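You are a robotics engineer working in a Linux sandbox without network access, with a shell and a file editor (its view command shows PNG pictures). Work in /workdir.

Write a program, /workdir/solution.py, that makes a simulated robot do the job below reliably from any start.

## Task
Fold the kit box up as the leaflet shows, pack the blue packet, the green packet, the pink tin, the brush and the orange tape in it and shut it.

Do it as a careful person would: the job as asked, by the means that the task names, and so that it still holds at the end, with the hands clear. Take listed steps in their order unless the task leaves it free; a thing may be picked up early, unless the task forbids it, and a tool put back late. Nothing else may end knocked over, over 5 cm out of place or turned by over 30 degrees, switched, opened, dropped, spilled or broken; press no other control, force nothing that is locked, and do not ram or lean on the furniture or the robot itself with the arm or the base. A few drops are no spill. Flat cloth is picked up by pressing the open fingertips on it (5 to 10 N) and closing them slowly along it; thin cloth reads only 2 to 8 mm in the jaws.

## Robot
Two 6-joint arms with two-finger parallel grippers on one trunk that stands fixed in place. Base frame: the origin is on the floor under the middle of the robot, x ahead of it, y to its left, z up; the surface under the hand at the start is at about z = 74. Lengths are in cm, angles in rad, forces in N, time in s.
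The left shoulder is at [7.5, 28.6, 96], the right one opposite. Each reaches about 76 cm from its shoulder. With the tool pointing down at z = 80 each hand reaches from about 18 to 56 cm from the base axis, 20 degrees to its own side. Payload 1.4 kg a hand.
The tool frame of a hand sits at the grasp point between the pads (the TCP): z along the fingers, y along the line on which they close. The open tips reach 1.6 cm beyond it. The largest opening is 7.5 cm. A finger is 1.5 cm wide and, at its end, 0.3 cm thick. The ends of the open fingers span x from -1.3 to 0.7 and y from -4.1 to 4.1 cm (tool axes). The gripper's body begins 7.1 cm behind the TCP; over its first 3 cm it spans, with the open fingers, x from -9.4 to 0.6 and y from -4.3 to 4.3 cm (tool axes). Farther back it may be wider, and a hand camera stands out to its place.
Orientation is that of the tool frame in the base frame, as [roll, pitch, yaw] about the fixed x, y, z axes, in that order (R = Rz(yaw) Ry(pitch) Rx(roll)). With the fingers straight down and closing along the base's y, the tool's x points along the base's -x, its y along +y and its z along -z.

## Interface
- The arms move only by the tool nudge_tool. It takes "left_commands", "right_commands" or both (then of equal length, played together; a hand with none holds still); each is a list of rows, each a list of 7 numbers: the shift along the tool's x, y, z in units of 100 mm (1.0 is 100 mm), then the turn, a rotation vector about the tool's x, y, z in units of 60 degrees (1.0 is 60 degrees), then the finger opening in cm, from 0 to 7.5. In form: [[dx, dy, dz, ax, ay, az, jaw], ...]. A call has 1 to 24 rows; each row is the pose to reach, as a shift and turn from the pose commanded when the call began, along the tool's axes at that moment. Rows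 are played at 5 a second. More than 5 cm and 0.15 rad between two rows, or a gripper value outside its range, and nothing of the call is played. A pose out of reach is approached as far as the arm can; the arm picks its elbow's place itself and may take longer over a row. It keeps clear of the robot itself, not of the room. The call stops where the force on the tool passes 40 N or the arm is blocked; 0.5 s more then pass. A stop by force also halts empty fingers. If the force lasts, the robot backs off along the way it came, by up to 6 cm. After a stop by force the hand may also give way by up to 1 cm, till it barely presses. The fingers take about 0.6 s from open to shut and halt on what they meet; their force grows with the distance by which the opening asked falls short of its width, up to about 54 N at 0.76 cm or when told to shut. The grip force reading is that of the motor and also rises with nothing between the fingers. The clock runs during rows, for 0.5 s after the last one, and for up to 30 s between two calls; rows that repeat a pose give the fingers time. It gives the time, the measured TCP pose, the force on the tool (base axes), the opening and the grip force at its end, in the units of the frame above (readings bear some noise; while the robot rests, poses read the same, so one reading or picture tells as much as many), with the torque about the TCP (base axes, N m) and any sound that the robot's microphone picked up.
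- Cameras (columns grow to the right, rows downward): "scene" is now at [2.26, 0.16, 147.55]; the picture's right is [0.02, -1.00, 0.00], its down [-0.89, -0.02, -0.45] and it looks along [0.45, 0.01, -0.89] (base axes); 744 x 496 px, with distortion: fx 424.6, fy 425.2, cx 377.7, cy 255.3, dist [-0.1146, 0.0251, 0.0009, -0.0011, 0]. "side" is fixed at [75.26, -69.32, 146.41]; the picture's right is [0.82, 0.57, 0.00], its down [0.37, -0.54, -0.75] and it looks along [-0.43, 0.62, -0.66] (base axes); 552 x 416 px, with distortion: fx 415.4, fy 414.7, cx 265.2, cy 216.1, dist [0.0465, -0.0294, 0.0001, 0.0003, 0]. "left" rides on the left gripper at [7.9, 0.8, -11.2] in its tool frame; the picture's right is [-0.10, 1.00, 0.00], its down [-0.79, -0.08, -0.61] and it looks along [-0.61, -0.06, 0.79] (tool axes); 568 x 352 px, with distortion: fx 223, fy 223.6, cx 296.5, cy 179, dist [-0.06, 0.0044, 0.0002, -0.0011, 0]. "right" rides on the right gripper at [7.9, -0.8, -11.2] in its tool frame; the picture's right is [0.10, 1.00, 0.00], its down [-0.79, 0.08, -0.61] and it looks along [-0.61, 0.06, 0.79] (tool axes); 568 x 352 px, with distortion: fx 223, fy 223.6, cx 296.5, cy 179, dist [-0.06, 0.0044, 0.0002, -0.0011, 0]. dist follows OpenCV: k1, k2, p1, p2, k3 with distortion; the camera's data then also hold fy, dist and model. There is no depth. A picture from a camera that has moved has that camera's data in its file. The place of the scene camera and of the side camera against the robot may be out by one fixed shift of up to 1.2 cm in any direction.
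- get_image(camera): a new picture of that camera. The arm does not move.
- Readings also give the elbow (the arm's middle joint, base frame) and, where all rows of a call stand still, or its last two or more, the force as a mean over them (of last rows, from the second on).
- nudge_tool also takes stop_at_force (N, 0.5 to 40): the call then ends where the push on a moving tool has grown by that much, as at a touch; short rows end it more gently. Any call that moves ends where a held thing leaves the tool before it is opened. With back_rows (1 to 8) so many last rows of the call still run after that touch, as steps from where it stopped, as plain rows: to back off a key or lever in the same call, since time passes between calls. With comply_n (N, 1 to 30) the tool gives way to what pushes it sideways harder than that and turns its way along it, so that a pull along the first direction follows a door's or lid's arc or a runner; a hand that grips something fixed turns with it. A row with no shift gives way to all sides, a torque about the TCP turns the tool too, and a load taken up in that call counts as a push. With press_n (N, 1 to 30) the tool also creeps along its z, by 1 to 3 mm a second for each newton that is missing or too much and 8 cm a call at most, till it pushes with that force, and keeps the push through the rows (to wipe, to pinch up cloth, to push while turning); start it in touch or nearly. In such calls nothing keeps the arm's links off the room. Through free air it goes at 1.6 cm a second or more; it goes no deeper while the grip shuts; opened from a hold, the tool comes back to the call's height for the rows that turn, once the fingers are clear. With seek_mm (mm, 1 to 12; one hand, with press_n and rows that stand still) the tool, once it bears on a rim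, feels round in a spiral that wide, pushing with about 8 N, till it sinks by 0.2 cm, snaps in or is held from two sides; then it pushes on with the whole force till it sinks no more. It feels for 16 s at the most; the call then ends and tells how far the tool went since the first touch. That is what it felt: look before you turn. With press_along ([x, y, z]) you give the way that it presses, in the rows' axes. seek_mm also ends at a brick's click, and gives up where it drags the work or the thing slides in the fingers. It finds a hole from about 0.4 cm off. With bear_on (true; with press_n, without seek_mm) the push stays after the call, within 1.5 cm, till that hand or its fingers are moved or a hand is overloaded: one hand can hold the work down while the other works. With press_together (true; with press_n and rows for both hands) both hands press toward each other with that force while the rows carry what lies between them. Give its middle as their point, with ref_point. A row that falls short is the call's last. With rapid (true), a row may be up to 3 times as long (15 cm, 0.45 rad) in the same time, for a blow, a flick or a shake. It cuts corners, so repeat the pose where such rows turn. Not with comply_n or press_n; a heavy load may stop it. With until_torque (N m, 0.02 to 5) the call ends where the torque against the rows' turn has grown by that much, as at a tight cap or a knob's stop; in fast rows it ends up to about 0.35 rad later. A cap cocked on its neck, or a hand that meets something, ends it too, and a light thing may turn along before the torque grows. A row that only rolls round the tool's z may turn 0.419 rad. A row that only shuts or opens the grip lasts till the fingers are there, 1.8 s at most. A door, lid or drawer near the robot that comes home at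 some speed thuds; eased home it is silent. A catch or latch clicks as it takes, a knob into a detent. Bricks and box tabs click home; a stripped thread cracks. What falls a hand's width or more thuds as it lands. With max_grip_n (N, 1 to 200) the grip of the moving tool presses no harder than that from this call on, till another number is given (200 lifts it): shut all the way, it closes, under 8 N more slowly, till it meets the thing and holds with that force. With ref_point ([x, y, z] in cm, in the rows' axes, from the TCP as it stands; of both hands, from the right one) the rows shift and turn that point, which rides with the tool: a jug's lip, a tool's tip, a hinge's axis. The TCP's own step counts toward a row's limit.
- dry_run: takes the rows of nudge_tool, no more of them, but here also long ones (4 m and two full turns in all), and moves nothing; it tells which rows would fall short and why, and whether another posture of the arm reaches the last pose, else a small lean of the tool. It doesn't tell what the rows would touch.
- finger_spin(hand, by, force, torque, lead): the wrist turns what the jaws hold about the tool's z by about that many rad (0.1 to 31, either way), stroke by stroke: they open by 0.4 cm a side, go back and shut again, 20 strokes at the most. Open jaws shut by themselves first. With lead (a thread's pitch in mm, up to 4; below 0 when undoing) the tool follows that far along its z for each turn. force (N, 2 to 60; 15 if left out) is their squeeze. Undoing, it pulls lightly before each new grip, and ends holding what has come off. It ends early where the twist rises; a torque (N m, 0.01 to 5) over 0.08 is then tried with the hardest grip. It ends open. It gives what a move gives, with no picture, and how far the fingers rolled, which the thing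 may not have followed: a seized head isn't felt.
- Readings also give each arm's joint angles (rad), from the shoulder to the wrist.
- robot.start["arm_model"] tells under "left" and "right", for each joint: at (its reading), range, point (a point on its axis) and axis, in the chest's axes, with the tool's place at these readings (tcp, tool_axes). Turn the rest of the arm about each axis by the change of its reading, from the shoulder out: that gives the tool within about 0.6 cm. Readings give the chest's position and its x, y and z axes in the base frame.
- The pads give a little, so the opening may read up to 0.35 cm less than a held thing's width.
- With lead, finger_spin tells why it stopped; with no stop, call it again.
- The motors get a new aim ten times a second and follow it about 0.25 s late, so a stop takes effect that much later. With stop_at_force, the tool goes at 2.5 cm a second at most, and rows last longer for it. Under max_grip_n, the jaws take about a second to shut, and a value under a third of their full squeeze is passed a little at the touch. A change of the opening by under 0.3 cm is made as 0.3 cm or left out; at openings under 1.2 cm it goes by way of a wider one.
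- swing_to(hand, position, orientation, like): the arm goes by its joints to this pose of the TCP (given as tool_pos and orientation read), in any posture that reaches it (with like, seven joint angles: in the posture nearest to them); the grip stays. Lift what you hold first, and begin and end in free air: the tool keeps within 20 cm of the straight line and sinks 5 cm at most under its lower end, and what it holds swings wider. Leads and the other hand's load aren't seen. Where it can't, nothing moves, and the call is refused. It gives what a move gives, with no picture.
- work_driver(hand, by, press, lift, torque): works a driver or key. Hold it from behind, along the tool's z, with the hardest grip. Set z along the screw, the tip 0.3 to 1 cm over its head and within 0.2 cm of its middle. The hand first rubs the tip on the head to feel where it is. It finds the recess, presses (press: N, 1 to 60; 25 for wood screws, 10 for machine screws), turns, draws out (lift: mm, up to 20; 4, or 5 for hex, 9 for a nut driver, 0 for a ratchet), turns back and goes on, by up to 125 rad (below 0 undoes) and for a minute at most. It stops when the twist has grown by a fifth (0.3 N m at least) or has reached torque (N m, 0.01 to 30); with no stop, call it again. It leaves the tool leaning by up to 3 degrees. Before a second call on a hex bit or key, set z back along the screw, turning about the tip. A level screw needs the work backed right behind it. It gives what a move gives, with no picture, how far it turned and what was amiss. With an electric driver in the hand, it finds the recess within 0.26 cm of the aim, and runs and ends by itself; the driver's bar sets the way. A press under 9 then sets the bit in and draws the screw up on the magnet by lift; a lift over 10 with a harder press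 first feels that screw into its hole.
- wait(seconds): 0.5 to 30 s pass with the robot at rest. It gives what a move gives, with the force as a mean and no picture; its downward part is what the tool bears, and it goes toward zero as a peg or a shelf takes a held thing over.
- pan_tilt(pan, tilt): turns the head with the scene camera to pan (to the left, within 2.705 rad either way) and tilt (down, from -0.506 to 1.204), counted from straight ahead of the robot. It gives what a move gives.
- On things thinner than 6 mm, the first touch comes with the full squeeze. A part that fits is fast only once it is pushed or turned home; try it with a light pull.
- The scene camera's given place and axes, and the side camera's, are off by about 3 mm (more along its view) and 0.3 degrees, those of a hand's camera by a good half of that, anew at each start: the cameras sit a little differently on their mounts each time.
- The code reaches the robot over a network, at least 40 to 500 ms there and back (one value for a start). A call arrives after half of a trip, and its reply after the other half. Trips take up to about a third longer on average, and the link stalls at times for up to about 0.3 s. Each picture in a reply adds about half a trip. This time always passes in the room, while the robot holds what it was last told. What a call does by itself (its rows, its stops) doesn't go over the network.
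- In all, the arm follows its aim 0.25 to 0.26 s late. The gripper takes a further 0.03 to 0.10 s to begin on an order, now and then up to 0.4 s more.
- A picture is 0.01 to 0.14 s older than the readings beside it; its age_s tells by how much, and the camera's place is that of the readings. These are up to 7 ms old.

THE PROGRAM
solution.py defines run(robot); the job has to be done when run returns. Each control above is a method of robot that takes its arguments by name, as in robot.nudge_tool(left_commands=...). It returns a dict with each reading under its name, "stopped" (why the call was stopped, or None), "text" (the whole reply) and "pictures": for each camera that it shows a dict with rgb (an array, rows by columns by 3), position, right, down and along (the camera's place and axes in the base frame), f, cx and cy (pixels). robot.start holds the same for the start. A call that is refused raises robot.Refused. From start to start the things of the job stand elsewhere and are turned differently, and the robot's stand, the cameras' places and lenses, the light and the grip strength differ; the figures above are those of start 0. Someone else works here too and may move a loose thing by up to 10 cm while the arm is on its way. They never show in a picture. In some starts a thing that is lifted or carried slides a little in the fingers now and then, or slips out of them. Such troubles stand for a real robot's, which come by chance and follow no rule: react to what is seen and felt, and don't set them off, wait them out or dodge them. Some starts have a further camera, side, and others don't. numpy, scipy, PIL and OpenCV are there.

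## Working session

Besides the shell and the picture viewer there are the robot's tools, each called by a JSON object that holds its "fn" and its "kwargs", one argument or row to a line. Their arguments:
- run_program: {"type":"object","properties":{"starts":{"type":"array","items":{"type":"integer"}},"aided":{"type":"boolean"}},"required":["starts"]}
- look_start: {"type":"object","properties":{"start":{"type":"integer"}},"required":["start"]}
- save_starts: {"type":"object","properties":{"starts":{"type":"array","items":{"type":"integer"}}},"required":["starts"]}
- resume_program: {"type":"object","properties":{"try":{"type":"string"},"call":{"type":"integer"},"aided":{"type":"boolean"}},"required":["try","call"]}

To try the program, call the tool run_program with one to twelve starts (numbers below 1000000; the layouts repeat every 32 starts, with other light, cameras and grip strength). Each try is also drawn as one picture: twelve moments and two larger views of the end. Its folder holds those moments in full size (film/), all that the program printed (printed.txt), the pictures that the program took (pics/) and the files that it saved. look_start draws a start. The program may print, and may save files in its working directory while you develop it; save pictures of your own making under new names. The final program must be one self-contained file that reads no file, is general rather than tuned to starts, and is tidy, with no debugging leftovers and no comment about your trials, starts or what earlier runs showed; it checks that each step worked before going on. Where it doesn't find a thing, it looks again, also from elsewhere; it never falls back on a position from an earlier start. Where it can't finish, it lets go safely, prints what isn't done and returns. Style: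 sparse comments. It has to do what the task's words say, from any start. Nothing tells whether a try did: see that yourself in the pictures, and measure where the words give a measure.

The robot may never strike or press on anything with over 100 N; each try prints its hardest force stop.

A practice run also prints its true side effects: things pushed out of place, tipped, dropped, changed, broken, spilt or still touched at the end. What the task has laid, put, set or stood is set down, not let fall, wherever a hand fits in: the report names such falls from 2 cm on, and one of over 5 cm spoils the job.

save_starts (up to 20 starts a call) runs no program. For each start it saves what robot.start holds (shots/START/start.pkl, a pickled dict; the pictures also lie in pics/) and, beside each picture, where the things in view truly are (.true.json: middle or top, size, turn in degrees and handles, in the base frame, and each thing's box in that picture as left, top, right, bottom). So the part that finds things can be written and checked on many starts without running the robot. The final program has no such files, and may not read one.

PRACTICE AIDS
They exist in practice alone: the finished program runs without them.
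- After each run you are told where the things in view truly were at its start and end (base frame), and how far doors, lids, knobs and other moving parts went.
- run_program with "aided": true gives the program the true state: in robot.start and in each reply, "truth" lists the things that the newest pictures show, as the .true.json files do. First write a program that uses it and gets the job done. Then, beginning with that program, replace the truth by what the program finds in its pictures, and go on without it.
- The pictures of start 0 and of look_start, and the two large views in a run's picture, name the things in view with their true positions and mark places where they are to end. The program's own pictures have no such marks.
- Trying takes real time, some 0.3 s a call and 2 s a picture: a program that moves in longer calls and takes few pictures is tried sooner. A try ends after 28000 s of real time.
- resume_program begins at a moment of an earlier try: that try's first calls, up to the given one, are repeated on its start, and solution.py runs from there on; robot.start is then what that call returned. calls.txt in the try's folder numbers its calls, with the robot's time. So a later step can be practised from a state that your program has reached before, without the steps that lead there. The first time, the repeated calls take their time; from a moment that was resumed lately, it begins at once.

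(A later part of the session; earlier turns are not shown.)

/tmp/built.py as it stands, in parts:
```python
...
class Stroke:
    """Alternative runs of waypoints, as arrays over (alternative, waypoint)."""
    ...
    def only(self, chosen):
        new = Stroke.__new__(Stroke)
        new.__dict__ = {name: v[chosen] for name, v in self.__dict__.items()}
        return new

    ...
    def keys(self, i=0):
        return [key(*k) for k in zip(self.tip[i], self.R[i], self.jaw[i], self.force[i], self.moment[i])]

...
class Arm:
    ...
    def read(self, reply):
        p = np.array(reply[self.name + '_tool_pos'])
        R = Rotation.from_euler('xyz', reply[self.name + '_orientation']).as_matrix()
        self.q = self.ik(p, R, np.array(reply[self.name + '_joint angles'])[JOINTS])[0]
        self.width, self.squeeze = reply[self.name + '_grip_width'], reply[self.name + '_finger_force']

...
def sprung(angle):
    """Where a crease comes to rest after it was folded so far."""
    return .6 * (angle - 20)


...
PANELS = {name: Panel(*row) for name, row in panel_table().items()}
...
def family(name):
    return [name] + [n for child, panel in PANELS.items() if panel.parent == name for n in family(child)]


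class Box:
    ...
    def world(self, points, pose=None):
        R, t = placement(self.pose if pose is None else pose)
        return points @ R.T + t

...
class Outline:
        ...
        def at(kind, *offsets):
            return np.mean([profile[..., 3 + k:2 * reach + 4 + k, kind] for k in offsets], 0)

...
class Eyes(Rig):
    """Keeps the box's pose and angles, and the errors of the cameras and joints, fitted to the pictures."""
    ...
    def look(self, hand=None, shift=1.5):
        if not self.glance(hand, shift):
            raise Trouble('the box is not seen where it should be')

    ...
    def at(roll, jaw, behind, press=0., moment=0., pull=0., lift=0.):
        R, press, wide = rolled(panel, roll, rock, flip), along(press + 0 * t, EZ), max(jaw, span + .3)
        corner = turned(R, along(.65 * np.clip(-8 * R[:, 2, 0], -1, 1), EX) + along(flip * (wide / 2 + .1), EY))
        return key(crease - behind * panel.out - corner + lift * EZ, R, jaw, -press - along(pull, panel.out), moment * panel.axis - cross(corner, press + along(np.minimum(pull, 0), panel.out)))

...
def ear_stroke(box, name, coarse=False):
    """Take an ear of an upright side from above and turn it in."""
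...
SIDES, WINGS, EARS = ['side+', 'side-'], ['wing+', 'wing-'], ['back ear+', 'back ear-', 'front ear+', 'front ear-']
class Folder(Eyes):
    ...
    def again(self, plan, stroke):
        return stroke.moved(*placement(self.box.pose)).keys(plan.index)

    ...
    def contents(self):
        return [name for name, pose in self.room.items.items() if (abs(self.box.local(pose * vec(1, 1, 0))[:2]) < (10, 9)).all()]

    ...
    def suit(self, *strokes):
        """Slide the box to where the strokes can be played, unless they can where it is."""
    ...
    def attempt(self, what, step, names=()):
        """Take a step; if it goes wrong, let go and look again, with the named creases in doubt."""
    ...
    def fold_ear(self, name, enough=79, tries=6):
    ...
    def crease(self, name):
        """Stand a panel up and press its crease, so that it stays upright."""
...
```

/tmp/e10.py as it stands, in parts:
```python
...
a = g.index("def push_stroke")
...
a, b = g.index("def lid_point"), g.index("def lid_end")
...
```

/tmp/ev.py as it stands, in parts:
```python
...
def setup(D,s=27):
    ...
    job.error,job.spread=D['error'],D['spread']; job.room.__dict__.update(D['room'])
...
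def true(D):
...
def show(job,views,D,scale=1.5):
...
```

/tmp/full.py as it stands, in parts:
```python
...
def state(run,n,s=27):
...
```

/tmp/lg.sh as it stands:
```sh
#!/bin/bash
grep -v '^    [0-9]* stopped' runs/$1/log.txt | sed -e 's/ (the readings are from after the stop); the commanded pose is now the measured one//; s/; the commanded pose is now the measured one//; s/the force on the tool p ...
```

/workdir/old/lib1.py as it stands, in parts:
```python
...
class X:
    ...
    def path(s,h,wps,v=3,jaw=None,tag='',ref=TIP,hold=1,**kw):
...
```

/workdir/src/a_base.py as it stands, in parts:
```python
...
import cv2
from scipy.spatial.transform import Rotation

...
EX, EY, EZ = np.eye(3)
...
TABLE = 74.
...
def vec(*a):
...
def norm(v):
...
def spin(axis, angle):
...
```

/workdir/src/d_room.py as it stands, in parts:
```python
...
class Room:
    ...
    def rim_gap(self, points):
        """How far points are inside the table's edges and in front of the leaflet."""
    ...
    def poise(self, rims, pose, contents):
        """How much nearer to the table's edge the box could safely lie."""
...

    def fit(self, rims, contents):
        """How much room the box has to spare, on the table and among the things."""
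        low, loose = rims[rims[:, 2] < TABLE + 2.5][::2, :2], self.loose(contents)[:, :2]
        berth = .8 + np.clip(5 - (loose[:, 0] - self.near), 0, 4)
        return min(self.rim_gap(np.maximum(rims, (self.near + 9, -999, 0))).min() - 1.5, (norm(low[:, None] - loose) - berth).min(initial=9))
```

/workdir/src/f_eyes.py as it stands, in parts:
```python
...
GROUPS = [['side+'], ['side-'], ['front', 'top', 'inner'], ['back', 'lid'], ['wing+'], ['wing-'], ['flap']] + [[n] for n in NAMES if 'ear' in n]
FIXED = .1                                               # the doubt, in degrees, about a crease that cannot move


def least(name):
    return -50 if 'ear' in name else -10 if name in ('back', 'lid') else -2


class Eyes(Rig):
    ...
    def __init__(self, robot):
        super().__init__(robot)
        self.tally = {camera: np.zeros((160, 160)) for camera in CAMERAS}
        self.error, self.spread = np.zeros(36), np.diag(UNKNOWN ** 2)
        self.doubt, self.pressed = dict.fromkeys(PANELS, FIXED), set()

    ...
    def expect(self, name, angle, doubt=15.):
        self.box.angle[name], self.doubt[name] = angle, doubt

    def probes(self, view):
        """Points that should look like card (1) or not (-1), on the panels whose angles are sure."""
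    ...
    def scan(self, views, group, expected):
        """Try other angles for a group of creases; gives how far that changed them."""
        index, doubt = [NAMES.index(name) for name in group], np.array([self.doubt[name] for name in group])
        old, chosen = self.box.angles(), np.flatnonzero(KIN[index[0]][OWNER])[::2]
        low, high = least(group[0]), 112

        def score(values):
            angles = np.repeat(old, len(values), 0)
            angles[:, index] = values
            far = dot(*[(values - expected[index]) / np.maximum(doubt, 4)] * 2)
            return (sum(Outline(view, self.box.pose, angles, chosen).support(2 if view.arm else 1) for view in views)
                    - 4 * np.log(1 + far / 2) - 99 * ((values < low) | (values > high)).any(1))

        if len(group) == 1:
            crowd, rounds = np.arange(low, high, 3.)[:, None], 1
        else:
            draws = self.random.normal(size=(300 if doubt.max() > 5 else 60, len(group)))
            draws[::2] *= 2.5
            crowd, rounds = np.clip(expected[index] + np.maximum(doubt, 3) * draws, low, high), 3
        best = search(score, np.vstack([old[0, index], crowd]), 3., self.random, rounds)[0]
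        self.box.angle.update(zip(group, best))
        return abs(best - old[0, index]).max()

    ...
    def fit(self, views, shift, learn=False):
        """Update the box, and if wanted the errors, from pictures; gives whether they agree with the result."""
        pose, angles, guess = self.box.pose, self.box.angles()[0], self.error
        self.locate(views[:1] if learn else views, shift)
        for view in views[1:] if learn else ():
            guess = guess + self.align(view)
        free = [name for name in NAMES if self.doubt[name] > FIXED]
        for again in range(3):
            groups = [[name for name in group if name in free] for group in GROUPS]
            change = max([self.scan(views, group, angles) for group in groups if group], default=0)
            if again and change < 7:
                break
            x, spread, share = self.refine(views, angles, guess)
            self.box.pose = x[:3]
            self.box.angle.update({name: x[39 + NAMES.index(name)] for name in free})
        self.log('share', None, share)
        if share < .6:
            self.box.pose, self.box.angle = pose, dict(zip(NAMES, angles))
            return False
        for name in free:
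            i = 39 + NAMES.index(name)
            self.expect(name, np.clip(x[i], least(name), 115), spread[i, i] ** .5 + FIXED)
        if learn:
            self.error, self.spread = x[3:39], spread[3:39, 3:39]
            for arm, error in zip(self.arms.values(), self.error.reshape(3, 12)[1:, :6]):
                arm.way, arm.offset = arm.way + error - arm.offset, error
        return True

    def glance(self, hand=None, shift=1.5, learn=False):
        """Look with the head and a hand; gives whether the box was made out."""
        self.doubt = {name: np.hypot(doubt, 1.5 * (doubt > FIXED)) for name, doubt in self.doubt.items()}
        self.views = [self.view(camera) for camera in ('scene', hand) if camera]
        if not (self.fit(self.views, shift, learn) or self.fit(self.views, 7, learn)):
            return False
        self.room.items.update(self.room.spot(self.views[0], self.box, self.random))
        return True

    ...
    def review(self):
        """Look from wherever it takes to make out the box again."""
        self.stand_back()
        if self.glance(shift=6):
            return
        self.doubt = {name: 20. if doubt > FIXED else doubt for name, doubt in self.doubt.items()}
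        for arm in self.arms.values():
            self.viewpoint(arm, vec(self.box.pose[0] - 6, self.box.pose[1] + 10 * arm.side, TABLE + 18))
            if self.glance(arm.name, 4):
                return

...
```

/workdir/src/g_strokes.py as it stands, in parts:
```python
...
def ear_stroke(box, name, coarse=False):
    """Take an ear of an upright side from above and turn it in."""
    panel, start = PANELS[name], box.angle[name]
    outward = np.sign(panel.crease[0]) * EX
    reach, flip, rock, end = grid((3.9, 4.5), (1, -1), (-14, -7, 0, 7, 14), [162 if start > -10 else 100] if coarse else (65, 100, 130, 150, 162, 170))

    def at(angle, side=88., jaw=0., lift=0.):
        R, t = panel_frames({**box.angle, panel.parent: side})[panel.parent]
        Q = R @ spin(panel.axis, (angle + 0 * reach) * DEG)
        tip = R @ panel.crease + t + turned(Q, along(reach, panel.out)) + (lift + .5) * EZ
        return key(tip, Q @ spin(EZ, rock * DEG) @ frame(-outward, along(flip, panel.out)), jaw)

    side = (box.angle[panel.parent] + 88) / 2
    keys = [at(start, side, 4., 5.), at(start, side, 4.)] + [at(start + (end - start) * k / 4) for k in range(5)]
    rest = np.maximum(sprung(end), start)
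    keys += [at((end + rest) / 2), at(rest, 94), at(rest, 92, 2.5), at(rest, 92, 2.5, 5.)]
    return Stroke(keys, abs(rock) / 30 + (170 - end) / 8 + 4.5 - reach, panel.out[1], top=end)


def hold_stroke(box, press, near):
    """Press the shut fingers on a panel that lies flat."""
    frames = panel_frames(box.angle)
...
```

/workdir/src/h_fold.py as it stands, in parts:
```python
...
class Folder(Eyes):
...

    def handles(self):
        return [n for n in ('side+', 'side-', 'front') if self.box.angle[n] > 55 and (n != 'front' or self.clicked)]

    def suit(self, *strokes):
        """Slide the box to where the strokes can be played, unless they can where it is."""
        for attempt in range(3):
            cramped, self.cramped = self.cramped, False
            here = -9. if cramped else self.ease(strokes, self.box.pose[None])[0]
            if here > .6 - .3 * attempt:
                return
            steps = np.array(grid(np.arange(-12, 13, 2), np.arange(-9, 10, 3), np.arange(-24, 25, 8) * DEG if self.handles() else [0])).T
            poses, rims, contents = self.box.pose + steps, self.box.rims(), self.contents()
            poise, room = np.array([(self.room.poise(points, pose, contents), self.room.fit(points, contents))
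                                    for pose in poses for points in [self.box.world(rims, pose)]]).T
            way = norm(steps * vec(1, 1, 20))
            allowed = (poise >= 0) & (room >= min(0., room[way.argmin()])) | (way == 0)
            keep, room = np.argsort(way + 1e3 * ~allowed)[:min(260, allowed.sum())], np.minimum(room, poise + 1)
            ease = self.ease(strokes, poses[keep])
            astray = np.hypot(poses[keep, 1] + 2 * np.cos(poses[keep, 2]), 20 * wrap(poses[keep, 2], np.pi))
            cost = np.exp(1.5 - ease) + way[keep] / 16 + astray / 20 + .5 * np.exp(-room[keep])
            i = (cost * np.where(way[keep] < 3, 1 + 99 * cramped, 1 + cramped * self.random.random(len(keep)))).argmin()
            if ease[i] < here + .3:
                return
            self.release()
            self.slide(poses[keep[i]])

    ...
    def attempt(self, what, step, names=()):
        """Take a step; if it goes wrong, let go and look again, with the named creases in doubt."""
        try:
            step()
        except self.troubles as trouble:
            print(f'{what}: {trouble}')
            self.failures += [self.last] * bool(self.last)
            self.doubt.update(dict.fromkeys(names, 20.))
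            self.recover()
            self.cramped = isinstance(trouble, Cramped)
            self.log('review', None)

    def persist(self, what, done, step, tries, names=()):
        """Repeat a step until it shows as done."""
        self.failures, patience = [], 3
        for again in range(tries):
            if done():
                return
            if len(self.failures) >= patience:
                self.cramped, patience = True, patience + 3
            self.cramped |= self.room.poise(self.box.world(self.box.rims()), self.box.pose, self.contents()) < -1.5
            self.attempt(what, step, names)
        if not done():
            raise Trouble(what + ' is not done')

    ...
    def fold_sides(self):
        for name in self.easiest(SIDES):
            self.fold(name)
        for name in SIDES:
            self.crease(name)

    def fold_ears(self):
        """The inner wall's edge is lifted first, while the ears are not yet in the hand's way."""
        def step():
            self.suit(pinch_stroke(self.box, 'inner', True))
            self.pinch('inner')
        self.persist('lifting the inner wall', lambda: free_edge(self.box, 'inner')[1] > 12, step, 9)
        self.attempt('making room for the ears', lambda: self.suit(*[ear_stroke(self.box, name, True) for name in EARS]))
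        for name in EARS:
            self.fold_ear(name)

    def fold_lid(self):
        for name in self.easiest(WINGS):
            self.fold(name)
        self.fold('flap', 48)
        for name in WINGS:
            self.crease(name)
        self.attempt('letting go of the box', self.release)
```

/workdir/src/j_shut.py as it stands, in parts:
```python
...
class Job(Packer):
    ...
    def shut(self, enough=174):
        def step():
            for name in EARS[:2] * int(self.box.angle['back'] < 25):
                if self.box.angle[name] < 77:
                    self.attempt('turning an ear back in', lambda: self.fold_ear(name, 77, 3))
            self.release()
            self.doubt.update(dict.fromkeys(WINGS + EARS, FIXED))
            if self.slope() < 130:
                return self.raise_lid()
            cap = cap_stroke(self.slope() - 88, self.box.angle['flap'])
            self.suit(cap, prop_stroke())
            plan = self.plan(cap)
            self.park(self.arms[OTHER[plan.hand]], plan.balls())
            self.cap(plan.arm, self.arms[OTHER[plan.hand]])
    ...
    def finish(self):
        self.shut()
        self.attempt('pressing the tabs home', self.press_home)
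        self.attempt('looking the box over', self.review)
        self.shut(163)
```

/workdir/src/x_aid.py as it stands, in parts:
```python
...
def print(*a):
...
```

```bash
cd /workdir; ls -la runs/133_start65/forces.txt; tail -3 runs/133_start65/forces.txt | cut -c1-250; grep -c . runs/133_start65/forces.txt; grep -a -n "the force\|40 N" runs/133_start*/forces.txt | head -3 | cut -c1-300; sed -n '318,328p' runs/133_start65/calls.txt; /tmp/lg.sh 133_start65 400 | grep -a -B3 -A1 "front ear-: the right"; grep -a "stopped" runs/133_start65/log.txt | cut -c1-400
```

```text
-rw-r--r-- 1 agent agent 3441 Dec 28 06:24 runs/133_start65/forces.txt
200 r plan [  3.7  -5.6 -22.6] read [-1.1  3.9 18.9] felt [  1.8  -4.5 -17.4] q [ 0.4  0.7  2.   0.2  2.2 -0.2] tip [ 44.5 -27.2  76.6] z [ 0.4 -0.5 -0.7] w 5.3 
247 r plan [ 0.  0. -9.] read [-1.  -2.5 16.9] felt [  0.3   1.6 -11.6] q [0.4 0.5 2.3 0.3 1.3 1.6] tip [29.5 -8.8 74.7] z [-0.   0.2 -1. ] w 0.0 
274 r plan [ 0.  0. -9.] read [-1.3 -1.7 16. ] felt [ 0.3  0.3 -9.8] q [0.4 0.7 1.9 0.6 1.2 0.8] tip [31.9 -8.6 74.8] z [-0.2  0.3 -0.9] w 0.0 
22
318 789.1 s nudge_tool
319 793.2 s nudge_tool
320 793.9 s get_image
321 794.7 s get_image
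322 797.6 s nudge_tool
323 799.5 s nudge_tool
324 805.3 s nudge_tool
325 806.7 s nudge_tool
326 810.1 s nudge_tool
327 811.6 s nudge_tool
328 813.7 s nudge_tool
284 696s ear l m1.5 back ear- [170.] | [36 3 -20.] [0.2 -0.4 -0.8] be- 91/91
300 740s ear r m2.2 front ear+ [150.] | [36 3 -20.] [0.3 -0.5 -0.3] s+ 87/89 fe+ 82/76 s- 76~83
312 769s slide r m1.7 [36.4 2.8 -0.3] [40.2 5.8 -0.4] | [40 6 -20.] [0.3 -0.4 -0.4] fe+ 76/76 s- 83/84
folding the front ear-: the right arm stopped in row 12 (left hand): 40 N
338 836s review None | [40 6 -20.] [0.3 -0.5 -0.2] fe- 0/51
    123 stopped in row 16 (left hand): the force on the tool passed its limit at 40 N (the readings are from after the stop); the commanded pose is now the measured one
creasing the side+: the left arm stopped in row 16 (left hand): the force on the tool passed its limit at 40 N (the readings are from after the stop); the commanded pose is now the measured one
    151 stopped in row 16 (left hand): the force on the tool passed its limit at 40 N (the readings are from after the stop); the commanded pose is now the measured one
creasing the side+: the left arm stopped in row 16 (left hand): the force on the tool passed its limit at 40 N (the readings are from after the stop); the commanded pose is now the measured one
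    326 stopped in row 12 (left hand): the force on the tool passed its limit at 40 N (the readings are from after the stop); the commanded pose is now the measured one
folding the front ear-: the right arm stopped in row 12 (left hand): the force on the tool passed its limit at 40 N (the readings are from after the stop); the commanded pose is now the measured one
```

```bash
cd /workdir; cp -r src /tmp/src_133; cat > /tmp/p1.py <<'E'
import sys; sys.path.append('/tmp'); from sub import *
F='/workdir/src/f_eyes.py'; R='/workdir/src/d_room.py'; J='/workdir/src/j_shut.py'; A='/workdir/src/a_base.py'
sub(F,'''def least(name):
    return -50 if 'ear' in name else -10 if name in ('back', 'lid') else -2
''','''def limits(name):
    return -50 if 'ear' in name else -10 if name in ('back', 'lid') else -2, 94 if name == 'back' else 114
''')
sub(F,"self.doubt, self.pressed = dict.fromkeys(PANELS, FIXED), set()","self.doubt, self.unsure, self.pressed = dict.fromkeys(PANELS, FIXED), set(), set()")
sub(F,'''        self.box.angle[name], self.doubt[name] = angle, doubt
''','''        self.box.angle[name], self.doubt[name] = angle, doubt
        self.unsure.discard(name)
''')
sub(F,"        low, high = least(group[0]), 112\n","        low, high = np.array([limits(name) for name in group]).T\n")
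sub(F,"crowd, rounds = np.arange(low, high, 3.)[:, None], 1","crowd, rounds = np.arange(low[0], high[0], 3.)[:, None], 1")
sub(F,'''            crowd, rounds = np.clip(expected[index] + np.maximum(doubt, 3) * draws, low, high), 3
''','''            crowd, rounds = np.clip(expected[index] + np.clip(doubt, 3, 20) * draws, low, high), 3
            if doubt.min() >= WIDE:
                crowd = np.vstack([crowd, self.random.uniform(low, high, (900, len(group)))])
''')
sub(F,'''FIXED = .1                                               # the doubt, in degrees, about a crease that cannot move''',
'''FIXED, WIDE = .1, 35.                                    # degrees of doubt about a crease that cannot move, or after a mishap''')
sub(F,'''            self.expect(name, np.clip(x[i], least(name), 115), spread[i, i] ** .5 + FIXED)
''','''            self.box.angle[name], self.doubt[name] = np.clip(x[i], *limits(name)), spread[i, i] ** .5 + FIXED
''')
sub(F,'''        self.doubt = {name: np.hypot(doubt, 1.5 * (doubt > FIXED)) for name, doubt in self.doubt.items()}
''','''        self.doubt = {name: WIDE if name in self.unsure else np.hypot(doubt, 1.5 * (doubt > FIXED)) for name, doubt in self.doubt.items()}
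''')
sub(F,"{name: 20. if doubt > FIXED else doubt","{name: WIDE if doubt > FIXED else doubt")
sub(H,'''        """Take a step; if it goes wrong, let go and look again, with the named creases in doubt."""
        try:
            step()
''','''        """Take a step; if it goes wrong, let go and look again. The named creases are then in doubt, small panels till the next stroke."""
        try:
            step()
            self.unsure = set()
''')
sub(H,'''            self.doubt.update(dict.fromkeys(names, 20.))
''','''            self.doubt.update(dict.fromkeys(names, WIDE))
            self.unsure = {name for name in names if family(name) == [name] and len(names) == 1}
''')
sub(H,'''        for again in range(tries):
            if done():
                return
            if len''','''        for again in range(tries):
            if done():
                break
            if len''')
sub(H,'''            self.cramped |= self.room.poise(self.box.world(self.box.rims()), self.box.pose, self.contents()) < -1.5
            self.attempt(what, step, names)
''','''            self.cramped |= min(self.room.poise(self.box.world(self.box.rims()), self.box.pose, self.contents()),
                                self.room.berth(self.box, self.box.pose, self.contents(), 0)) < -1.5
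            self.attempt(what, step, names)
        self.unsure = set()
''')
sub(R,'''    def fit(self, rims, contents):
        """How much room the box has to spare, on the table and among the things."""
        low, loose = rims[rims[:, 2] < TABLE + 2.5][::2, :2], self.loose(contents)[:, :2]
        berth = .8 + np.clip(5 - (loose[:, 0] - self.near), 0, 4)
        return min(self.rim_gap(np.maximum(rims, (self.near + 9, -999, 0))).min() - 1.5, (norm(low[:, None] - loose) - berth).min(initial=9))
''','''    def fit(self, rims):
        """How much room the box has to spare on the table."""
        return self.rim_gap(np.maximum(rims, (self.near + 9, -999, 0))).min() - 1.5

    def berth(self, box, poses, contents, least=.8):
        """How much room the box would have to spare among the things, which need more near the table's edge."""
        rims, loose = box.rims(), self.loose(contents)
        fences = ConvexHull(rims[rims[:, 2] < 2.5, :2]).equations
        local = (loose - poses[..., None, :] * vec(1, 1, 0)) @ spin(EZ, poses[..., 2])
        gaps = (local[..., :2] @ fences[:, :2].T + fences[:, 2]).max(-1)
        return np.where(loose[:, 0] < self.near + 5, gaps - least - np.minimum(self.near + 5 - loose[:, 0], 4), np.maximum(gaps - least, -99 * least)).min(-1, initial=9)
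''')
sub(A,"from scipy.spatial.transform import Rotation","from scipy.spatial import ConvexHull\nfrom scipy.spatial.transform import Rotation")
sub(H,'''            poise, room = np.array([(self.room.poise(points, pose, contents), self.room.fit(points, contents))
                                    for pose in poses for points in [self.box.world(rims, pose)]]).T
            way = norm(steps * vec(1, 1, 20))
            allowed = (poise >= 0) & (room >= min(0., room[way.argmin()])) | (way == 0)
''','''            poise, room = np.array([(self.room.poise(points, pose, contents), self.room.fit(points))
                                    for pose in poses for points in [self.box.world(rims, pose)]]).T
            berth, way = [self.room.berth(self.box, poses - back * steps, contents) for back in (0, .33, .67)], norm(steps * vec(1, 1, 20))
            room, passing = np.minimum(room, berth[0]), np.min(berth, 0)
            allowed = (poise >= 0) & (room >= min(0., room[way.argmin()])) & (passing >= min(0., passing[way.argmin()]) - .5) | (way == 0)
''')
sub(G,'''    keys += [at((end + rest) / 2), at(rest, 94), at(rest, 92, 2.5), at(rest, 92, 2.5, 5.)]
    return Stroke(keys, abs(rock) / 30 + (170 - end) / 8 + 4.5 - reach, panel.out[1], top=end)
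''','''    keys += [at((end + rest) / 2), at(rest, 94), at(rest, 92, 2.5), at(rest, 92, 2.5, 5.)]
    # With its sloping edge toward the crease, the finger comes up against the side early.
    top = end - (flip > 0) * (end > 140) * (3 + 12 * (4.5 - reach) + np.maximum(30 * keys[2][1][:, 2, 0], 0))
    stroke = Stroke(keys, abs(rock) / 30 + (170 - top) / 8 + 4.5 - reach + 30 * (sprung(top) < start + 1), panel.out[1], top=top)
    return stroke.only(top > top.max() - 4) if coarse else stroke
''')
sub(H,'''        for name in EARS:
            self.fold_ear(name)
''','''        for name in EARS:
            self.fold_ear(name)
            self.square_up(name, 83)

    def square_up(self, name, enough):
        """A back ear that stands out would keep the back wall from rising."""
        if 'back' in name:
            self.attempt('squaring up an ear', lambda: self.fold_ear(name, enough, 3))
''')
sub(H,'''            self.crease(name)
        self.attempt('letting go of the box', self.release)''','''            self.crease(name)
        for name in EARS:
            self.square_up(name, 77)
        self.attempt('letting go of the box', self.release)''')
sub(J,'''            for name in EARS[:2] * int(self.box.angle['back'] < 25):
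                if self.box.angle[name] < 77:
                    self.attempt('turning an ear back in', lambda: self.fold_ear(name, 77, 3))
''','')
sub(J,'''        self.attempt('looking the box over', self.review)
''','''        self.doubt.update(back=WIDE, lid=WIDE)
        self.attempt('looking the box over', self.review)
''')
E
python3 /tmp/p1.py; grep -n "least(\|room.fit\|\.fit(" src/*.py | cut -c1-150; cat src/i_pack.py
```

```text
src/f_eyes.py:153:        if not (self.fit(self.views, shift, learn) or self.fit(self.views, 7, learn)):
src/h_fold.py:65:            poise, room = np.array([(self.room.poise(points, pose, contents), self.room.fit(points))

# ---------------------------------------------------------------- packing

SLOTS = {'blue packet': (-5, 3.9), 'green packet': (5.25, 3.9), 'pink tin': (3.6, -3), 'brush': (.25, 3.9), 'orange tape': (-3.6, -3)}


def across(name, yaw, rock, roll):
    """Tool orientations that close across an item, and the fingertips' offsets from the middle of its foot."""
    turn, rock, roll = grid(np.arange(0, 360, 15 if ITEMS[name][0] == ITEMS[name][1] else 180), rock, roll)
    R = spin(EZ, yaw + turn * DEG) @ spin(EY, rock * DEG) @ spin(EX, roll * DEG) @ frame(-EZ, EX)
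    low = .3 + .65 * abs(R[:, 2, 0]) + ITEMS[name][1] / 2 * abs(R[:, 2, 1])
    return R, along(low, EZ) + .6 * R[:, :, 2] * vec(1, 1, 0), rock, roll


def pick_stroke(name, pose, rock):
    R, offset, rock, roll = across(name, pose[2], [rock], (-10, 0, 10))
    tip, jaw = vec(*pose[:2], TABLE) + offset, min(7.5, ITEMS[name][1] + 2.6)
    above = tip + along(8.5 - offset[:, 2], EZ) - 3 * R[:, :, 2] * vec(1, 1, 0)
    keys = [key(above, R, jaw), key(tip + 2.5 * EZ, R, jaw), key(tip + along(1.3 * abs(R[:, 2, 1]), EZ), R, jaw), key(tip, R, ITEMS[name][1])]
    return Stroke(keys + [key(above, R, ITEMS[name][1])], abs(roll) / 6 + abs(rock - 8) / 25)


def place_stroke(name, held, hand=0):
    R, offset, rock, roll = across(name, np.pi / 2, held + vec(-10, 0, 10), [0])
    tip, jaw = vec(*SLOTS[name], CARD) + offset, ITEMS[name][1] + .9
    above = tip + along(8.5 - offset[:, 2], EZ)
    keys = [key(above, R, jaw), key(tip + 2.5 * EZ, R, jaw), key(tip, R, jaw, -1.5 * EZ), key(above, R, jaw)]
    return Stroke(keys, abs(rock - held) / 8, hand)


def drag_stroke(name, pose, ends, cost):
    """The shut fingers reach behind an item, or else press on it, and draw it along."""
    tools, start = leanings(60, 12, 8), vec(*pose[:2], TABLE)
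    i, j, behind = (a.astype(int) for a in grid(range(len(tools)), range(len(ends)), (0, 1)))
    R, pull, rim = tools[i], unit(ends[j] - start), placed(girth(name), pose) - start
    rear = norm(rim)[(pull @ unit(rim).T).argmin(1)] + 1.3 + .5 * np.clip(-dot(R[:, :, 2], pull), 0, 1)
    offset = along(1.8 - 1.4 * behind, EZ) + along(.65 * np.clip(8 * R[:, 2, 0], -1, 1), R[:, :, 0]) - along(rear * behind, pull)
    start, end, press = start + offset, ends[j] + offset, along(1.5 * behind - 4.5, EZ)
    keys = [key(start + 7 * EZ - 4 * R[:, :, 2] * vec(1, 1, 0), R), key(start + 2.2 * EZ, R), key(start, R, 0, press), key(end, R, 0, along(2 - behind, pull) + press)]
    return Stroke(keys + [key(end - .7 * pull, R), key(end - pull + 7 * EZ, R)], cost[j] + 2 * (1 + R[:, 2, 2]) + 5 * (1 - behind), behind=behind)


class Packer(Folder):
    """Puts the items into the open box."""

    def footprint(self, name):
        return self.box.local(self.room.top(name, self.room.items[name]))

    def slot(self, name):
        return vec(*self.box.world(vec(*SLOTS[name], 0))[:2], self.box.pose[2] + np.pi / 2)

    def packed(self, name):
        if name not in self.contents():
            return False
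        u, v = self.footprint(name).T[:2]
        return abs(u).max() < 8.9 and -6.4 < v.min() and v.max() < 8.7

    def spot_with_hand(self, names):
        self.room.items.update({name: pose for name, pose in self.room.spot(self.views[1], self.box, self.random).items() if name in names})

    def seek(self, name):
        """Look for an item with the head, and then with the hands."""
        self.room.items.pop(name, None)
        self.review()
        over_box = [self.box.pose[:2] + (-6, aside) for aside in (-8, 8)] * (name in self.room.handled)
        for x, y in over_box + list(zip(*grid((36, 52), (38, -38, 10, -10)))):
            if name in self.room.items:
                return
            arm = self.arms['left' if y > self.box.pose[1] else 'right']
            self.viewpoint(arm, vec(x, y, TABLE + 20))
            self.glance(arm.name, 3)
            self.spot_with_hand(set(ITEMS) - set(self.room.items))
        if name in self.room.stowed:
            self.room.items.setdefault(name, self.slot(name))
        if name not in self.room.items:
            raise Trouble(f'the {name} is not found')

    def sight(self, plan, name):
        """Go above an item and look at it from there; gives how far it is from where it was."""
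        self.begin(plan)
        was = self.room.items.pop(name)
        self.glance(plan.hand)
        self.spot_with_hand([name])
        if name not in self.room.items and len(self.failures) < 2:
            raise Trouble(f'the {name} is not under the hand')
        pose = self.room.items.setdefault(name, was)
        pose[2] = was[2] + wrap(pose[2] - was[2], np.pi) * (ITEMS[name][0] > ITEMS[name][1])
        ray = unit((pose - self.views[1].C) * vec(1, 1, 0))
        if norm(pose - was) < 3.5:
            pose -= (pose - was) @ ray / 2 * ray              # along its ray the hand's camera is no surer than the head's
        return norm((pose - was) * vec(1, 1, 6))

    def drag(self, name):
        """Draw an item to where it is easy to take, or to its place if it lies in the box."""
        start = vec(*self.room.items[name][:2], TABLE)
        if name in self.contents():
            ends, cost = self.box.world(vec(*SLOTS[name], 0))[None], np.zeros(1)
        else:
            way, far = grid(np.arange(16) * np.pi / 8, (5, 9, 14, 19))
            ends = start + along(far * np.cos(way), EX) + along(far * np.sin(way), EY)
            things = np.vstack([self.box.world(self.box.rims()), self.room.loose([name])])[:, :2]
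            gaps = norm(np.linspace(start, ends, 5)[1:, :, None, :2] - things).min(-1) - ITEMS[name][0] / 2
            reach = np.hypot(ends[:, 0] - 6, abs(ends[:, 1]) - 30)
            cost = (np.exp(1 - gaps / 1.5).clip(0, 9).sum(0) + np.exp((reach - 48) / 7) + np.exp((28 - reach) / 3) + far / 20
                    + 99 * (self.room.rim_gap(ends) < 6))
            ends, cost = ends[np.argsort(cost)[:5]], np.sort(cost)[:5]
        plan = self.choose(drag_stroke(name, self.room.items[name], ends, cost), self.obstacles([name]))
        if plan.margin < -.6:
            raise Trouble(f'the {name} is out of reach')
        if self.sight(plan, name) < 3:
            shift = vec(*self.room.items[name][:2], TABLE) - start
            keys = [key(tip + shift, *rest) for tip, *rest in plan.keys]
            self.move(plan.arm, keys[:3], step=1., hold=3)
            self.move(plan.arm, keys[3:], step=1.)
            self.seek(name)
            if norm(self.room.items[name][:2] - start[:2]) < 2:
                self.failures.append(plan)
        self.log('drag', plan, name, plan.stroke.behind, start[:2], plan.keys[3][0][:2], self.room.items[name], plan.keys[0][1][2])

    def carry(self, name, pick, rock):
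        arm, width = pick.arm, ITEMS[name][1]
        keys = pick_stroke(name, self.room.items[name], rock).keys(pick.index)
        self.move(arm, keys[:2] + [key(*keys[2][:3], -min(len(self.failures), 3) * EZ)], step=1.5)
        held = self.grip(arm, 0, 18, hold=5)
        del self.room.items[name]
        if abs(held - width) > .9:
            raise Trouble(f'missed the {name}')
        self.room.handled.add(name)
        self.room.stowed.discard(name)
        self.move(arm, [key(*k[:2]) for k in keys[3:]], step=1.5)
        place = self.plan(place_stroke(name, rock), others=self.arms[OTHER[arm.name]].balls(), hands=[arm.name])
        self.park(self.arms[OTHER[arm.name]], place.balls())
        self.travel(arm, key(*place.keys[0][:2]), 4., .1)
        self.glance(arm.name)
        keys = self.again(place, place_stroke(name, rock))
        self.move(arm, [key(tip, R, 0, force) for tip, R, jaw, force, moment in keys[:3]], step=1.2)
        self.log('carry', pick, name, rock, place.margin, held, arm.width, self.box.local(arm.pose()[0]))
        if abs(arm.width - width) > .9:
            raise Trouble(f'lost the {name}')
        self.grip(arm, keys[3][2], hold=4)
        self.room.stowed.add(name)
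        self.move(arm, keys[3:], step=1.5)
        self.room.items[name] = self.slot(name)
        self.look(arm.name)
        self.spot_with_hand([name])

    def pack(self, name):
        def step():
            if name not in self.room.items:
                self.seek(name)
            if self.packed(name):
                return
            options = []
            for hand, rock in [(hand, rock) for hand in HANDS for rock in (-12, 0, 12, 24, 34)]:
                pick = self.choose(pick_stroke(name, self.room.items[name], rock), self.obstacles([name]), hands=[hand])
                stretched = posture(pick.arm.side, *pick.keys[3][:2])[1] < 3.3 - len(self.failures) % 4
                if pick.margin > -.2 and not stretched:
                    place = self.choose(place_stroke(name, rock).moved(*placement(self.box.pose)), self.obstacles([name]), hands=[hand])
                    options.append((pick.score + min(place.score, 30 - place.margin), place.margin, pick, rock))
            if not options:
                return self.drag(name)
            score, margin, pick, rock = min(options, key=lambda option: option[0])
            if margin < -.3:
                pose = self.box.pose
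                self.suit(place_stroke(name, rock, pick.arm.side * np.sign(np.cos(pose[2]))))
                if self.box.pose is not pose:
                    return
            if self.sight(pick, name) < 2:
                self.carry(name, pick, rock)
            self.log('packed', None, name, self.box.local(self.room.items[name] * vec(1, 1, 0))[:2])
        self.persist('packing the ' + name, lambda: self.packed(name), step, 12)

    def pack_all(self):
        for name in list(ITEMS) * 2:
            self.attempt('packing', lambda: self.pack(name))
        missing = set(ITEMS) - set(self.contents()) - (self.room.stowed - set(self.room.items))
        if missing:
            raise Trouble('not in the box: the ' + ', the '.join(sorted(missing)))
```

```bash
cd /workdir; cat > /tmp/p2.py <<'E'
import sys; sys.path.append('/tmp'); from sub import *
R='/workdir/src/d_room.py'
sub(R,"def berth(self, box, poses, contents, least=.8):","def berth(self, box, poses, skip):")
sub(R,"rims, loose = box.rims(), self.loose(contents)","rims, loose = box.rims(), self.loose(skip)")
sub(R,"        return np.where(loose[:, 0] < self.near + 5, gaps - least - np.minimum(self.near + 5 - loose[:, 0], 4), np.maximum(gaps - least, -99 * least)).min(-1, initial=9)",
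"        return (gaps - .8 - np.clip(self.near + 5 - loose[:, 0], 0, 4)).min(-1, initial=9)")
sub(H,'''            self.cramped |= min(self.room.poise(self.box.world(self.box.rims()), self.box.pose, self.contents()),
                                self.room.berth(self.box, self.box.pose, self.contents(), 0)) < -1.5
''','''            self.cramped |= self.precarious()
''')
sub(H,'''    def handles(self):''','''    def precarious(self):
        """Whether the box is about to go over the table's edge, or to push an item over it."""
        room, box, contents = self.room, self.box, self.contents()
        safe = contents + [name for name, pose in room.items.items() if pose[0] > room.near + 6]
        return min(room.poise(box.world(box.rims()), box.pose, contents), room.berth(box, box.pose, safe)) < -1.5

    def handles(self):''')
sub(H,"self.unsure = {name for name in names if family(name) == [name] and len(names) == 1}","self.unsure = set(names) if len(names) == 1 else set()")
sub(H,"The named creases are then in doubt, small panels till the next stroke.","The named creases are then in doubt, a single one till the next stroke.")
E
python3 /tmp/p2.py; cat > /tmp/e7.py <<'E'
exec(open('/tmp/full.py').read())
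import glob
Eyes.log=lambda *a:None
def refit(run,n,names,angles={}):
    D=look(run,n); job,views=setup(D); job.doubt.update(dict.fromkeys(names,WIDE)); job.box.angle.update(angles); t=time.time()
    ok=job.fit(views,D['shift']); T=true(D)[1]
    print(run,n,ok,' '.join('%s %.0f/%.0f'%(k,job.box.angle[k],T.get(k,-99)) for k in names),'%.1fs'%(time.time()-t))
for n in (338,349,356): refit('133_start65',n,['front ear-'])
refit('133_start79',759,['back','lid','flap']); refit('133_start79',769,['back','lid'])
for d in sorted(glob.glob('/workdir/runs/133_*')):
    run=d.split('/')[-1]
    if run[-2:] not in ('65','79','83'): refit(run,max(look(run,0)),['back','lid'])
job,D=state('133_start83',186); job.release=lambda:None; job.slide=lambda g:(print('slide',g,job.room.berth(job.box,g,[])),setattr(job.box,'pose',g))
t=time.time(); job.suit(*[ear_stroke(job.box,n,True) for n in EARS]); print(time.time()-t)
job,D=state('133_start83',207); print(job.precarious(), job.room.berth(job.box,job.box.pose,[]))
E
python3 /tmp/e7.py
```

```text
133_start65 338 True front ear- 0/51 0.3s
133_start65 349 True front ear- 48/51 0.6s
133_start65 356 True front ear- 51/51 0.4s
133_start79 759 True back 16/33 lid 69/66 flap 60/59 1.2s
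133_start79 769 True back 17/33 lid 67/66 1.0s
133_start64 671 True back 83/88 lid 93/94 1.1s
133_start67 799 True back 84/88 lid 93/94 1.2s
133_start69 862 True back 83/87 lid 92/92 1.1s
133_start72 769 True back 84/88 lid 93/94 1.1s
133_start74 803 True back 86/88 lid 88/94 1.3s
133_start75 674 True back 83/88 lid 94/94 1.1s
133_start76 841 True back 91/89 lid 85/93 1.1s
133_start77 702 True back 84/88 lid 92/92 1.2s
133_start82 702 True back 83/88 lid 93/93 1.2s
slide [40.62  6.18 -0.45] 0.4617739698657821
0.43836140632629395
False -0.8171703796053071
```

```bash
cd /workdir; cat > /tmp/p3.py <<'E'
import sys; sys.path.append('/tmp'); from sub import *
R='/workdir/src/d_room.py'
s=open(R).read(); i=s.index("        rims, loose = box.rims(), self.loose(skip)")
open(R,'w').write(s[:i]+'''        rims, gaps = box.rims(), [np.full(poses.shape[:-1], 9.)]
        fences = ConvexHull(rims[rims[:, 2] < 2.5, :2]).equations
        for name in set(self.items) - set(skip):
            local = (self.top(name, self.items[name]) - poses[..., None, :] * vec(1, 1, 0)) @ spin(EZ, poses[..., 2])
            gaps.append((local[..., :2] @ fences[:, :2].T + fences[:, 2]).max(-1).min(-1) - np.clip(self.near + 8 - self.items[name][0], .8, 5))
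        return np.min(gaps, 0)
''')
E
python3 /tmp/p3.py; python3 /tmp/e7.py | tail -3; /tmp/lg.sh 133_start69 190 | sed -n '/checkpoint wings/,$p'; /tmp/lg.sh 133_start74 190 | sed -n '/checkpoint pack/,$p'
```

```text
slide [40.62  6.18 -0.45] 0.4617739698657821
0.4462852478027344
True -3.527726438722002
checkpoint wings call 603
614 1227s carry r m3.6 blue packet 12 1.12 4.45 4.45 [-5.6 3.7 0.7] | [38 -2 -2.] [-0.3 -0.5 -0.9] w- 73~91
618 1231s packed None blue packet [-5.5 3.4] | [37 -2 -2.] [-0.3 -0.6 -0.9] 
628 1252s carry r m6.1 green packet 12 1.12 3.91 3.91 [4.3 4 0.6] | [38 -2 -2.] [-0.2 -0.5 -0.8] 
632 1256s packed None green packet [4.6 3.7] | [38 -2 -2.] [-0.1 -0.5 -0.7] 
packing the pink tin: the pink tin is not under the hand
641 1277s review None | [38 -2 -2.] [-0.1 -0.5 -0.6] 
649 1299s drag r m1.3 pink tin [1] [64.8 -9.2] [54 -19.2] [59.1 -16.4 7.7] [-0.4 -0.6 -0.7] | [38 -2 -2.] [-0.1 -0.5 -0.7] be- 83~88
659 1320s carry r m3.2 pink tin 24 3.12 4.52 4.52 [3 -3 0.6] | [38 -2 -2.] [-0.1 -0.4 -0.8] 
663 1324s packed None pink tin [3 -2.8] | [38 -2 -2.] [-0.1 -0.4 -0.8] 
packing the brush: the brush is not under the hand
674 1349s review None | [38 -2 -2.] [-0.1 -0.5 -0.7] 
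681 1367s drag l m2.6 brush [1] [66.2 44.9] [60.3 39.7] [56.8 34.7 -2.3] [-0.2 -0.7 -0.6] | [38 -2 -2.] [-0.1 -0.5 -0.7] 
692 1392s carry l m0.7 brush 12 -0.23 2.93 2.93 [-0.1 4 0.6] | [38 -2 -2.] [0.2 -0.5 -0.8] 
696 1396s packed None brush [0.2 3.9] | [38 -2 -2.] [0.2 -0.5 -0.8] 
707 1422s carry l m6.3 orange tape 24 1.66 4.9 4.94 [-4.1 -3.2 0.8] | [38 -2 -2.] [0 -0.5 -0.7] 
711 1425s packed None orange tape [-3.6 -3 ] | [38 -2 -2.] [0 -0.5 -0.6] 
checkpoint pack call 712
shutting the lid: missed the wing
734 1473s review None | [38 -2 -2.] [-0.1 -0.5 -0.8] top 90/76
shutting the lid: missed the wing
754 1515s review None | [38 -2 -4.] [-0.1 -0.5 -0.9] 
shutting the lid: the left arm stopped in row 5 (left hand): the held thing left the tool
777 1560s review None | [38 -2 -2.] [-0.1 -0.5 -0.5] 
788 1580s slide r m2.3 [37.8 -2.3 -0 ] [41.8 -2.4 -0 ] | [42 -2 -2.] [-0.1 -0.5 -0.6] top 90/73
803 1609s lifted l m2.9 | [42 -2 -0.] [-0 -0.4 -1.3] bac 10~62 lid 6/4 fla 57/59
816 1636s over l m3.9 | [42 -3 0.] [-0.1 -0.8 -0.6] sh0.77 bac 85/90 lid 65/59
822 1648s took r m2.8 | [42 -2 0.] [-0.1 -0.3 -0.8] bac 89/90 lid 64/64 be+ 84/90
827 1658s cap l m2.9 3 [1.1 0.3 0.6] [-6.5 11 ] [-6.4 11.2] | [42 -2 0.] bac 89/87 lid 64/67 fla 56/84
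830 1661s cap l m2.9 4 [1.3 -0.6 0.4] [-5.7 10.2] [-5.8 10.2] | [42 -2 0.] [-0.1 0.1 -1.8] fla 56/107
834 1666s cap l m2.9 5 [-0.6 -3 -1 ] [-4.2 9.7] [-5.1 9.3] | [42 -2 0.] [0.4 0.2 -1.8] lid 64/64 fla 56/130
838 1670s cap l m2.9 6 [0.6 -3 -1 ] [-5.4 8.2] [-5.5 7.8] | [42 -2 0.] [0.8 0.6 -0.8] bac 89/90 lid 64/68
840 1672s cap l m2.9 7 [0.7 -2.7 -1 ] [-6.1 6.8] [-6 6.6] | [42 -2 0.] [0.5 1.2 0.2] lid 64/76
shutting the lid: the right arm stopped in row 14 (right hand): 40 N
852 1694s review None | [42 -5 -0.] [-0.1 -0.5 -1 ] bac 84/87 lid 91/91 fla 69/88
860 stroke home 3.7 f89 t88.8 s179.2
checkpoint shut call 863
cpu 132
checkpoint pack call 641
658 1360s lifted l m1.3 | [42 -3 7.] [-0.1 -0.3 -0.3] top 90/80 bac 14~15 lid 11/10
671 1388s over l m3.7 | [41 -4 7.] [-0.2 -0.6 -0.5] sh0.78 bac 86/90 lid 64/60
677 1398s took r m2.7 | [42 -3 7.] bac 91/90 lid 62/62 be+ 83/90
682 1409s cap l m2.8 3 [0.6 -0.4 0.4] [-6.5 11 ] [-6.4 11.1] | [41 -2 7.] [-0.2 0.4 -0.2] bac 91/85 lid 62/68 fla 56/79
686 1413s cap l m2.8 4 [0.4 -1.2 0.2] [-5.8 10.3] [-5.9 10.2] | [41 -2 7.] [-0.2 0.4 -0.2] fla 56/98
690 1418s cap l m2.8 5 [0.1 -2.9 -0.5] [-4.8 9.5] [-5.1 9.3] | [41 -2 7.] [-0.2 0.4 -0.2] fla 56/120
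692 1420s cap l m2.8 6 [0.1 -3 -1 ] [-5.5 8.1] [-5.5 7.8] | [41 -2 7.] [-0.2 0.4 -0.2] lid 62/72
694 1423s cap l m2.8 7 [0.1 -2.5 -0.9] [-5.9 6.5] [-6 6.6] | [41 -2 7.] lid 62/79 fla 56/114
699 1431s shut None | [42 -3 7.] [-0.1 -0.4 -0.3] sh0.79 lid 76/94 fla 86/85
705 1445s took r m3.2 | [41 -2 7.] sh0.79 lid 88/94
710 1455s cap l m3.1 3 [0.5 -0.3 0.5] [-6.1 7.6] [-5.9 7.5] | [41 -2 7.] [-0.2 0.5 -0.2] sh0.79 
713 1459s cap l m3.1 4 [-0.1 -0.8 0.6] [-5.2 8.5] [-5.4 8.4] | [41 -2 7.] [-0.2 0.5 -0.2] sh0.79 
717 1463s cap l m3.1 5 [0.1 -1.3 -0.1] [-5.1 9.4] [-4.7 9.2] | [41 -2 7.] [-0.2 0.5 -0.2] sh0.79 
720 1467s cap l m3.1 6 [0.7 -1.2 0.2] [-5.2 7.9] [-5.2 7.7] | [41 -2 7.] [-0.2 0.5 -0.2] sh0.79 
724 1471s cap l m3.1 7 [0.6 -0.8 0.1] [-5.3 6.6] [-5.6 6.5] | [41 -2 7.] [-0.2 0.5 -0.2] sh0.79 
729 1480s shut None | [42 -3 6.] [-0.1 -0.4 -0.7] sh0.77 lid 75/94
735 1493s took r m3.3 | [41 -3 6.] sh0.77 lid 87/94 s- 90/90
740 1504s cap l m3.1 3 [-0.1 -0.2 0.4] [-6.1 7.1] [-5.9 7.3] | [41 -2 6.] [-0.2 0.6 -0.6] sh0.77 
744 1508s cap l m3.1 4 [0.1 -0.5 0.4] [-5.8 8.4] [-5.4 8.3] | [41 -2 6.] [-0.2 0.6 -0.6] sh0.77 
748 1513s cap l m3.1 5 [0.1 -1 0.4] [-5.4 9.2] [-4.7 9.2] | [41 -2 6.] [-0.2 0.6 -0.6] sh0.77 
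749 1514s cap l m3.1 6 [0.1 -1 0.4] [-5 7.9] [-5.2 7.7] | [41 -2 6.] [-0.2 0.6 -0.6] sh0.77 
753 1518s cap l m3.1 7 [0.2 -1 0.4] [-5.5 6.3] [-5.6 6.5] | [41 -2 6.] [-0.2 0.6 -0.6] sh0.77 
758 1527s shut None | [42 -4 6.] [-0.1 -0.4 -1 ] sh0.77 lid 76/94
764 1540s took r m3.5 | [42 -3 6.] sh0.78 lid 87/94
769 1550s cap l m3.1 3 [0.4 -0.1 0.5] [-6.3 7.6] [-5.9 7.4] | [41 -3 6.] [-0.1 0.6 -0.8] sh0.78 
773 1555s cap l m3.1 4 [0.4 -0.6 0.3] [-5.9 8.3] [-5.4 8.3] | [41 -3 6.] [-0.1 0.6 -0.8] sh0.78 
777 1560s cap l m3.1 5 [0.3 -1.4 0 ] [-5.2 9.3] [-4.7 9.2] | [41 -3 6.] [-0.1 0.6 -0.8] sh0.78 
781 1564s cap l m3.1 6 [0.7 -1.5 0 ] [-4.8 8 ] [-5.2 7.7] | [41 -3 6.] [-0.1 0.6 -0.8] sh0.78 
785 1569s cap l m3.1 7 [0.6 -0.6 0.5] [-5.4 6.6] [-5.6 6.5] | [41 -3 6.] [-0.1 0.6 -0.8] sh0.78 
790 1577s shut None | [41 -4 5.] [-0.4 -0.1 -0.7] fla 67/85
801 stroke home 3.7 f89 t88.1 s179.2
checkpoint shut call 804
cpu 111
```

```bash
cd /workdir; ls runs/133_start69 | grep look07 | tr '\n' ' '; cat > /tmp/e8.py <<'E'
exec(open('/tmp/full.py').read())
ims=[]
run=sys.argv[1]
for n in map(int,sys.argv[2:]):
    D=look(run,n); job,views=setup(D); job.box.pose,job.box.angle=D['fit'][0],dict(D['fit'][1]); ims.append(show(job,views,D,1.2)); print(n,D['fit'][0],true(D)[0],D['fit'][2], {k:(round(D['fit'][1][k]),round(true(D)[1][k])) for k in WINGS+['back','lid']})
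cv2.imwrite('/workdir/v/a.png',np.vstack(ims))
E
L=$(ls runs/133_start69 | grep look07 | sed 's/look0//;s/.pkl//' | awk '$1>718 && $1<750' | tr '\n' ' '); echo $L; python3 /tmp/e8.py 133_start69 $(echo $L | cut -d' ' -f1,2)
```

```text
look0706.pkl look0711.pkl look0717.pkl look0723.pkl look0734.pkl look0737.pkl look0743.pkl look0754.pkl look0757.pkl look0763.pkl look0777.pkl look0780.pkl look0788.pkl look0791.pkl look0797.pkl 723 734 737 743
723 [37.9  -2.25 -0.04] [37.9  -1.9  -0.02] 0.828125 {'wing+': (91, 93), 'wing-': (73, 91), 'back': (0, 0), 'lid': (0, 0)}
734 [37.73 -2.42 -0.03] [37.8  -1.9  -0.02] 0.9375 {'wing+': (91, 92), 'wing-': (73, 91), 'back': (-1, 0), 'lid': (1, 0)}
```

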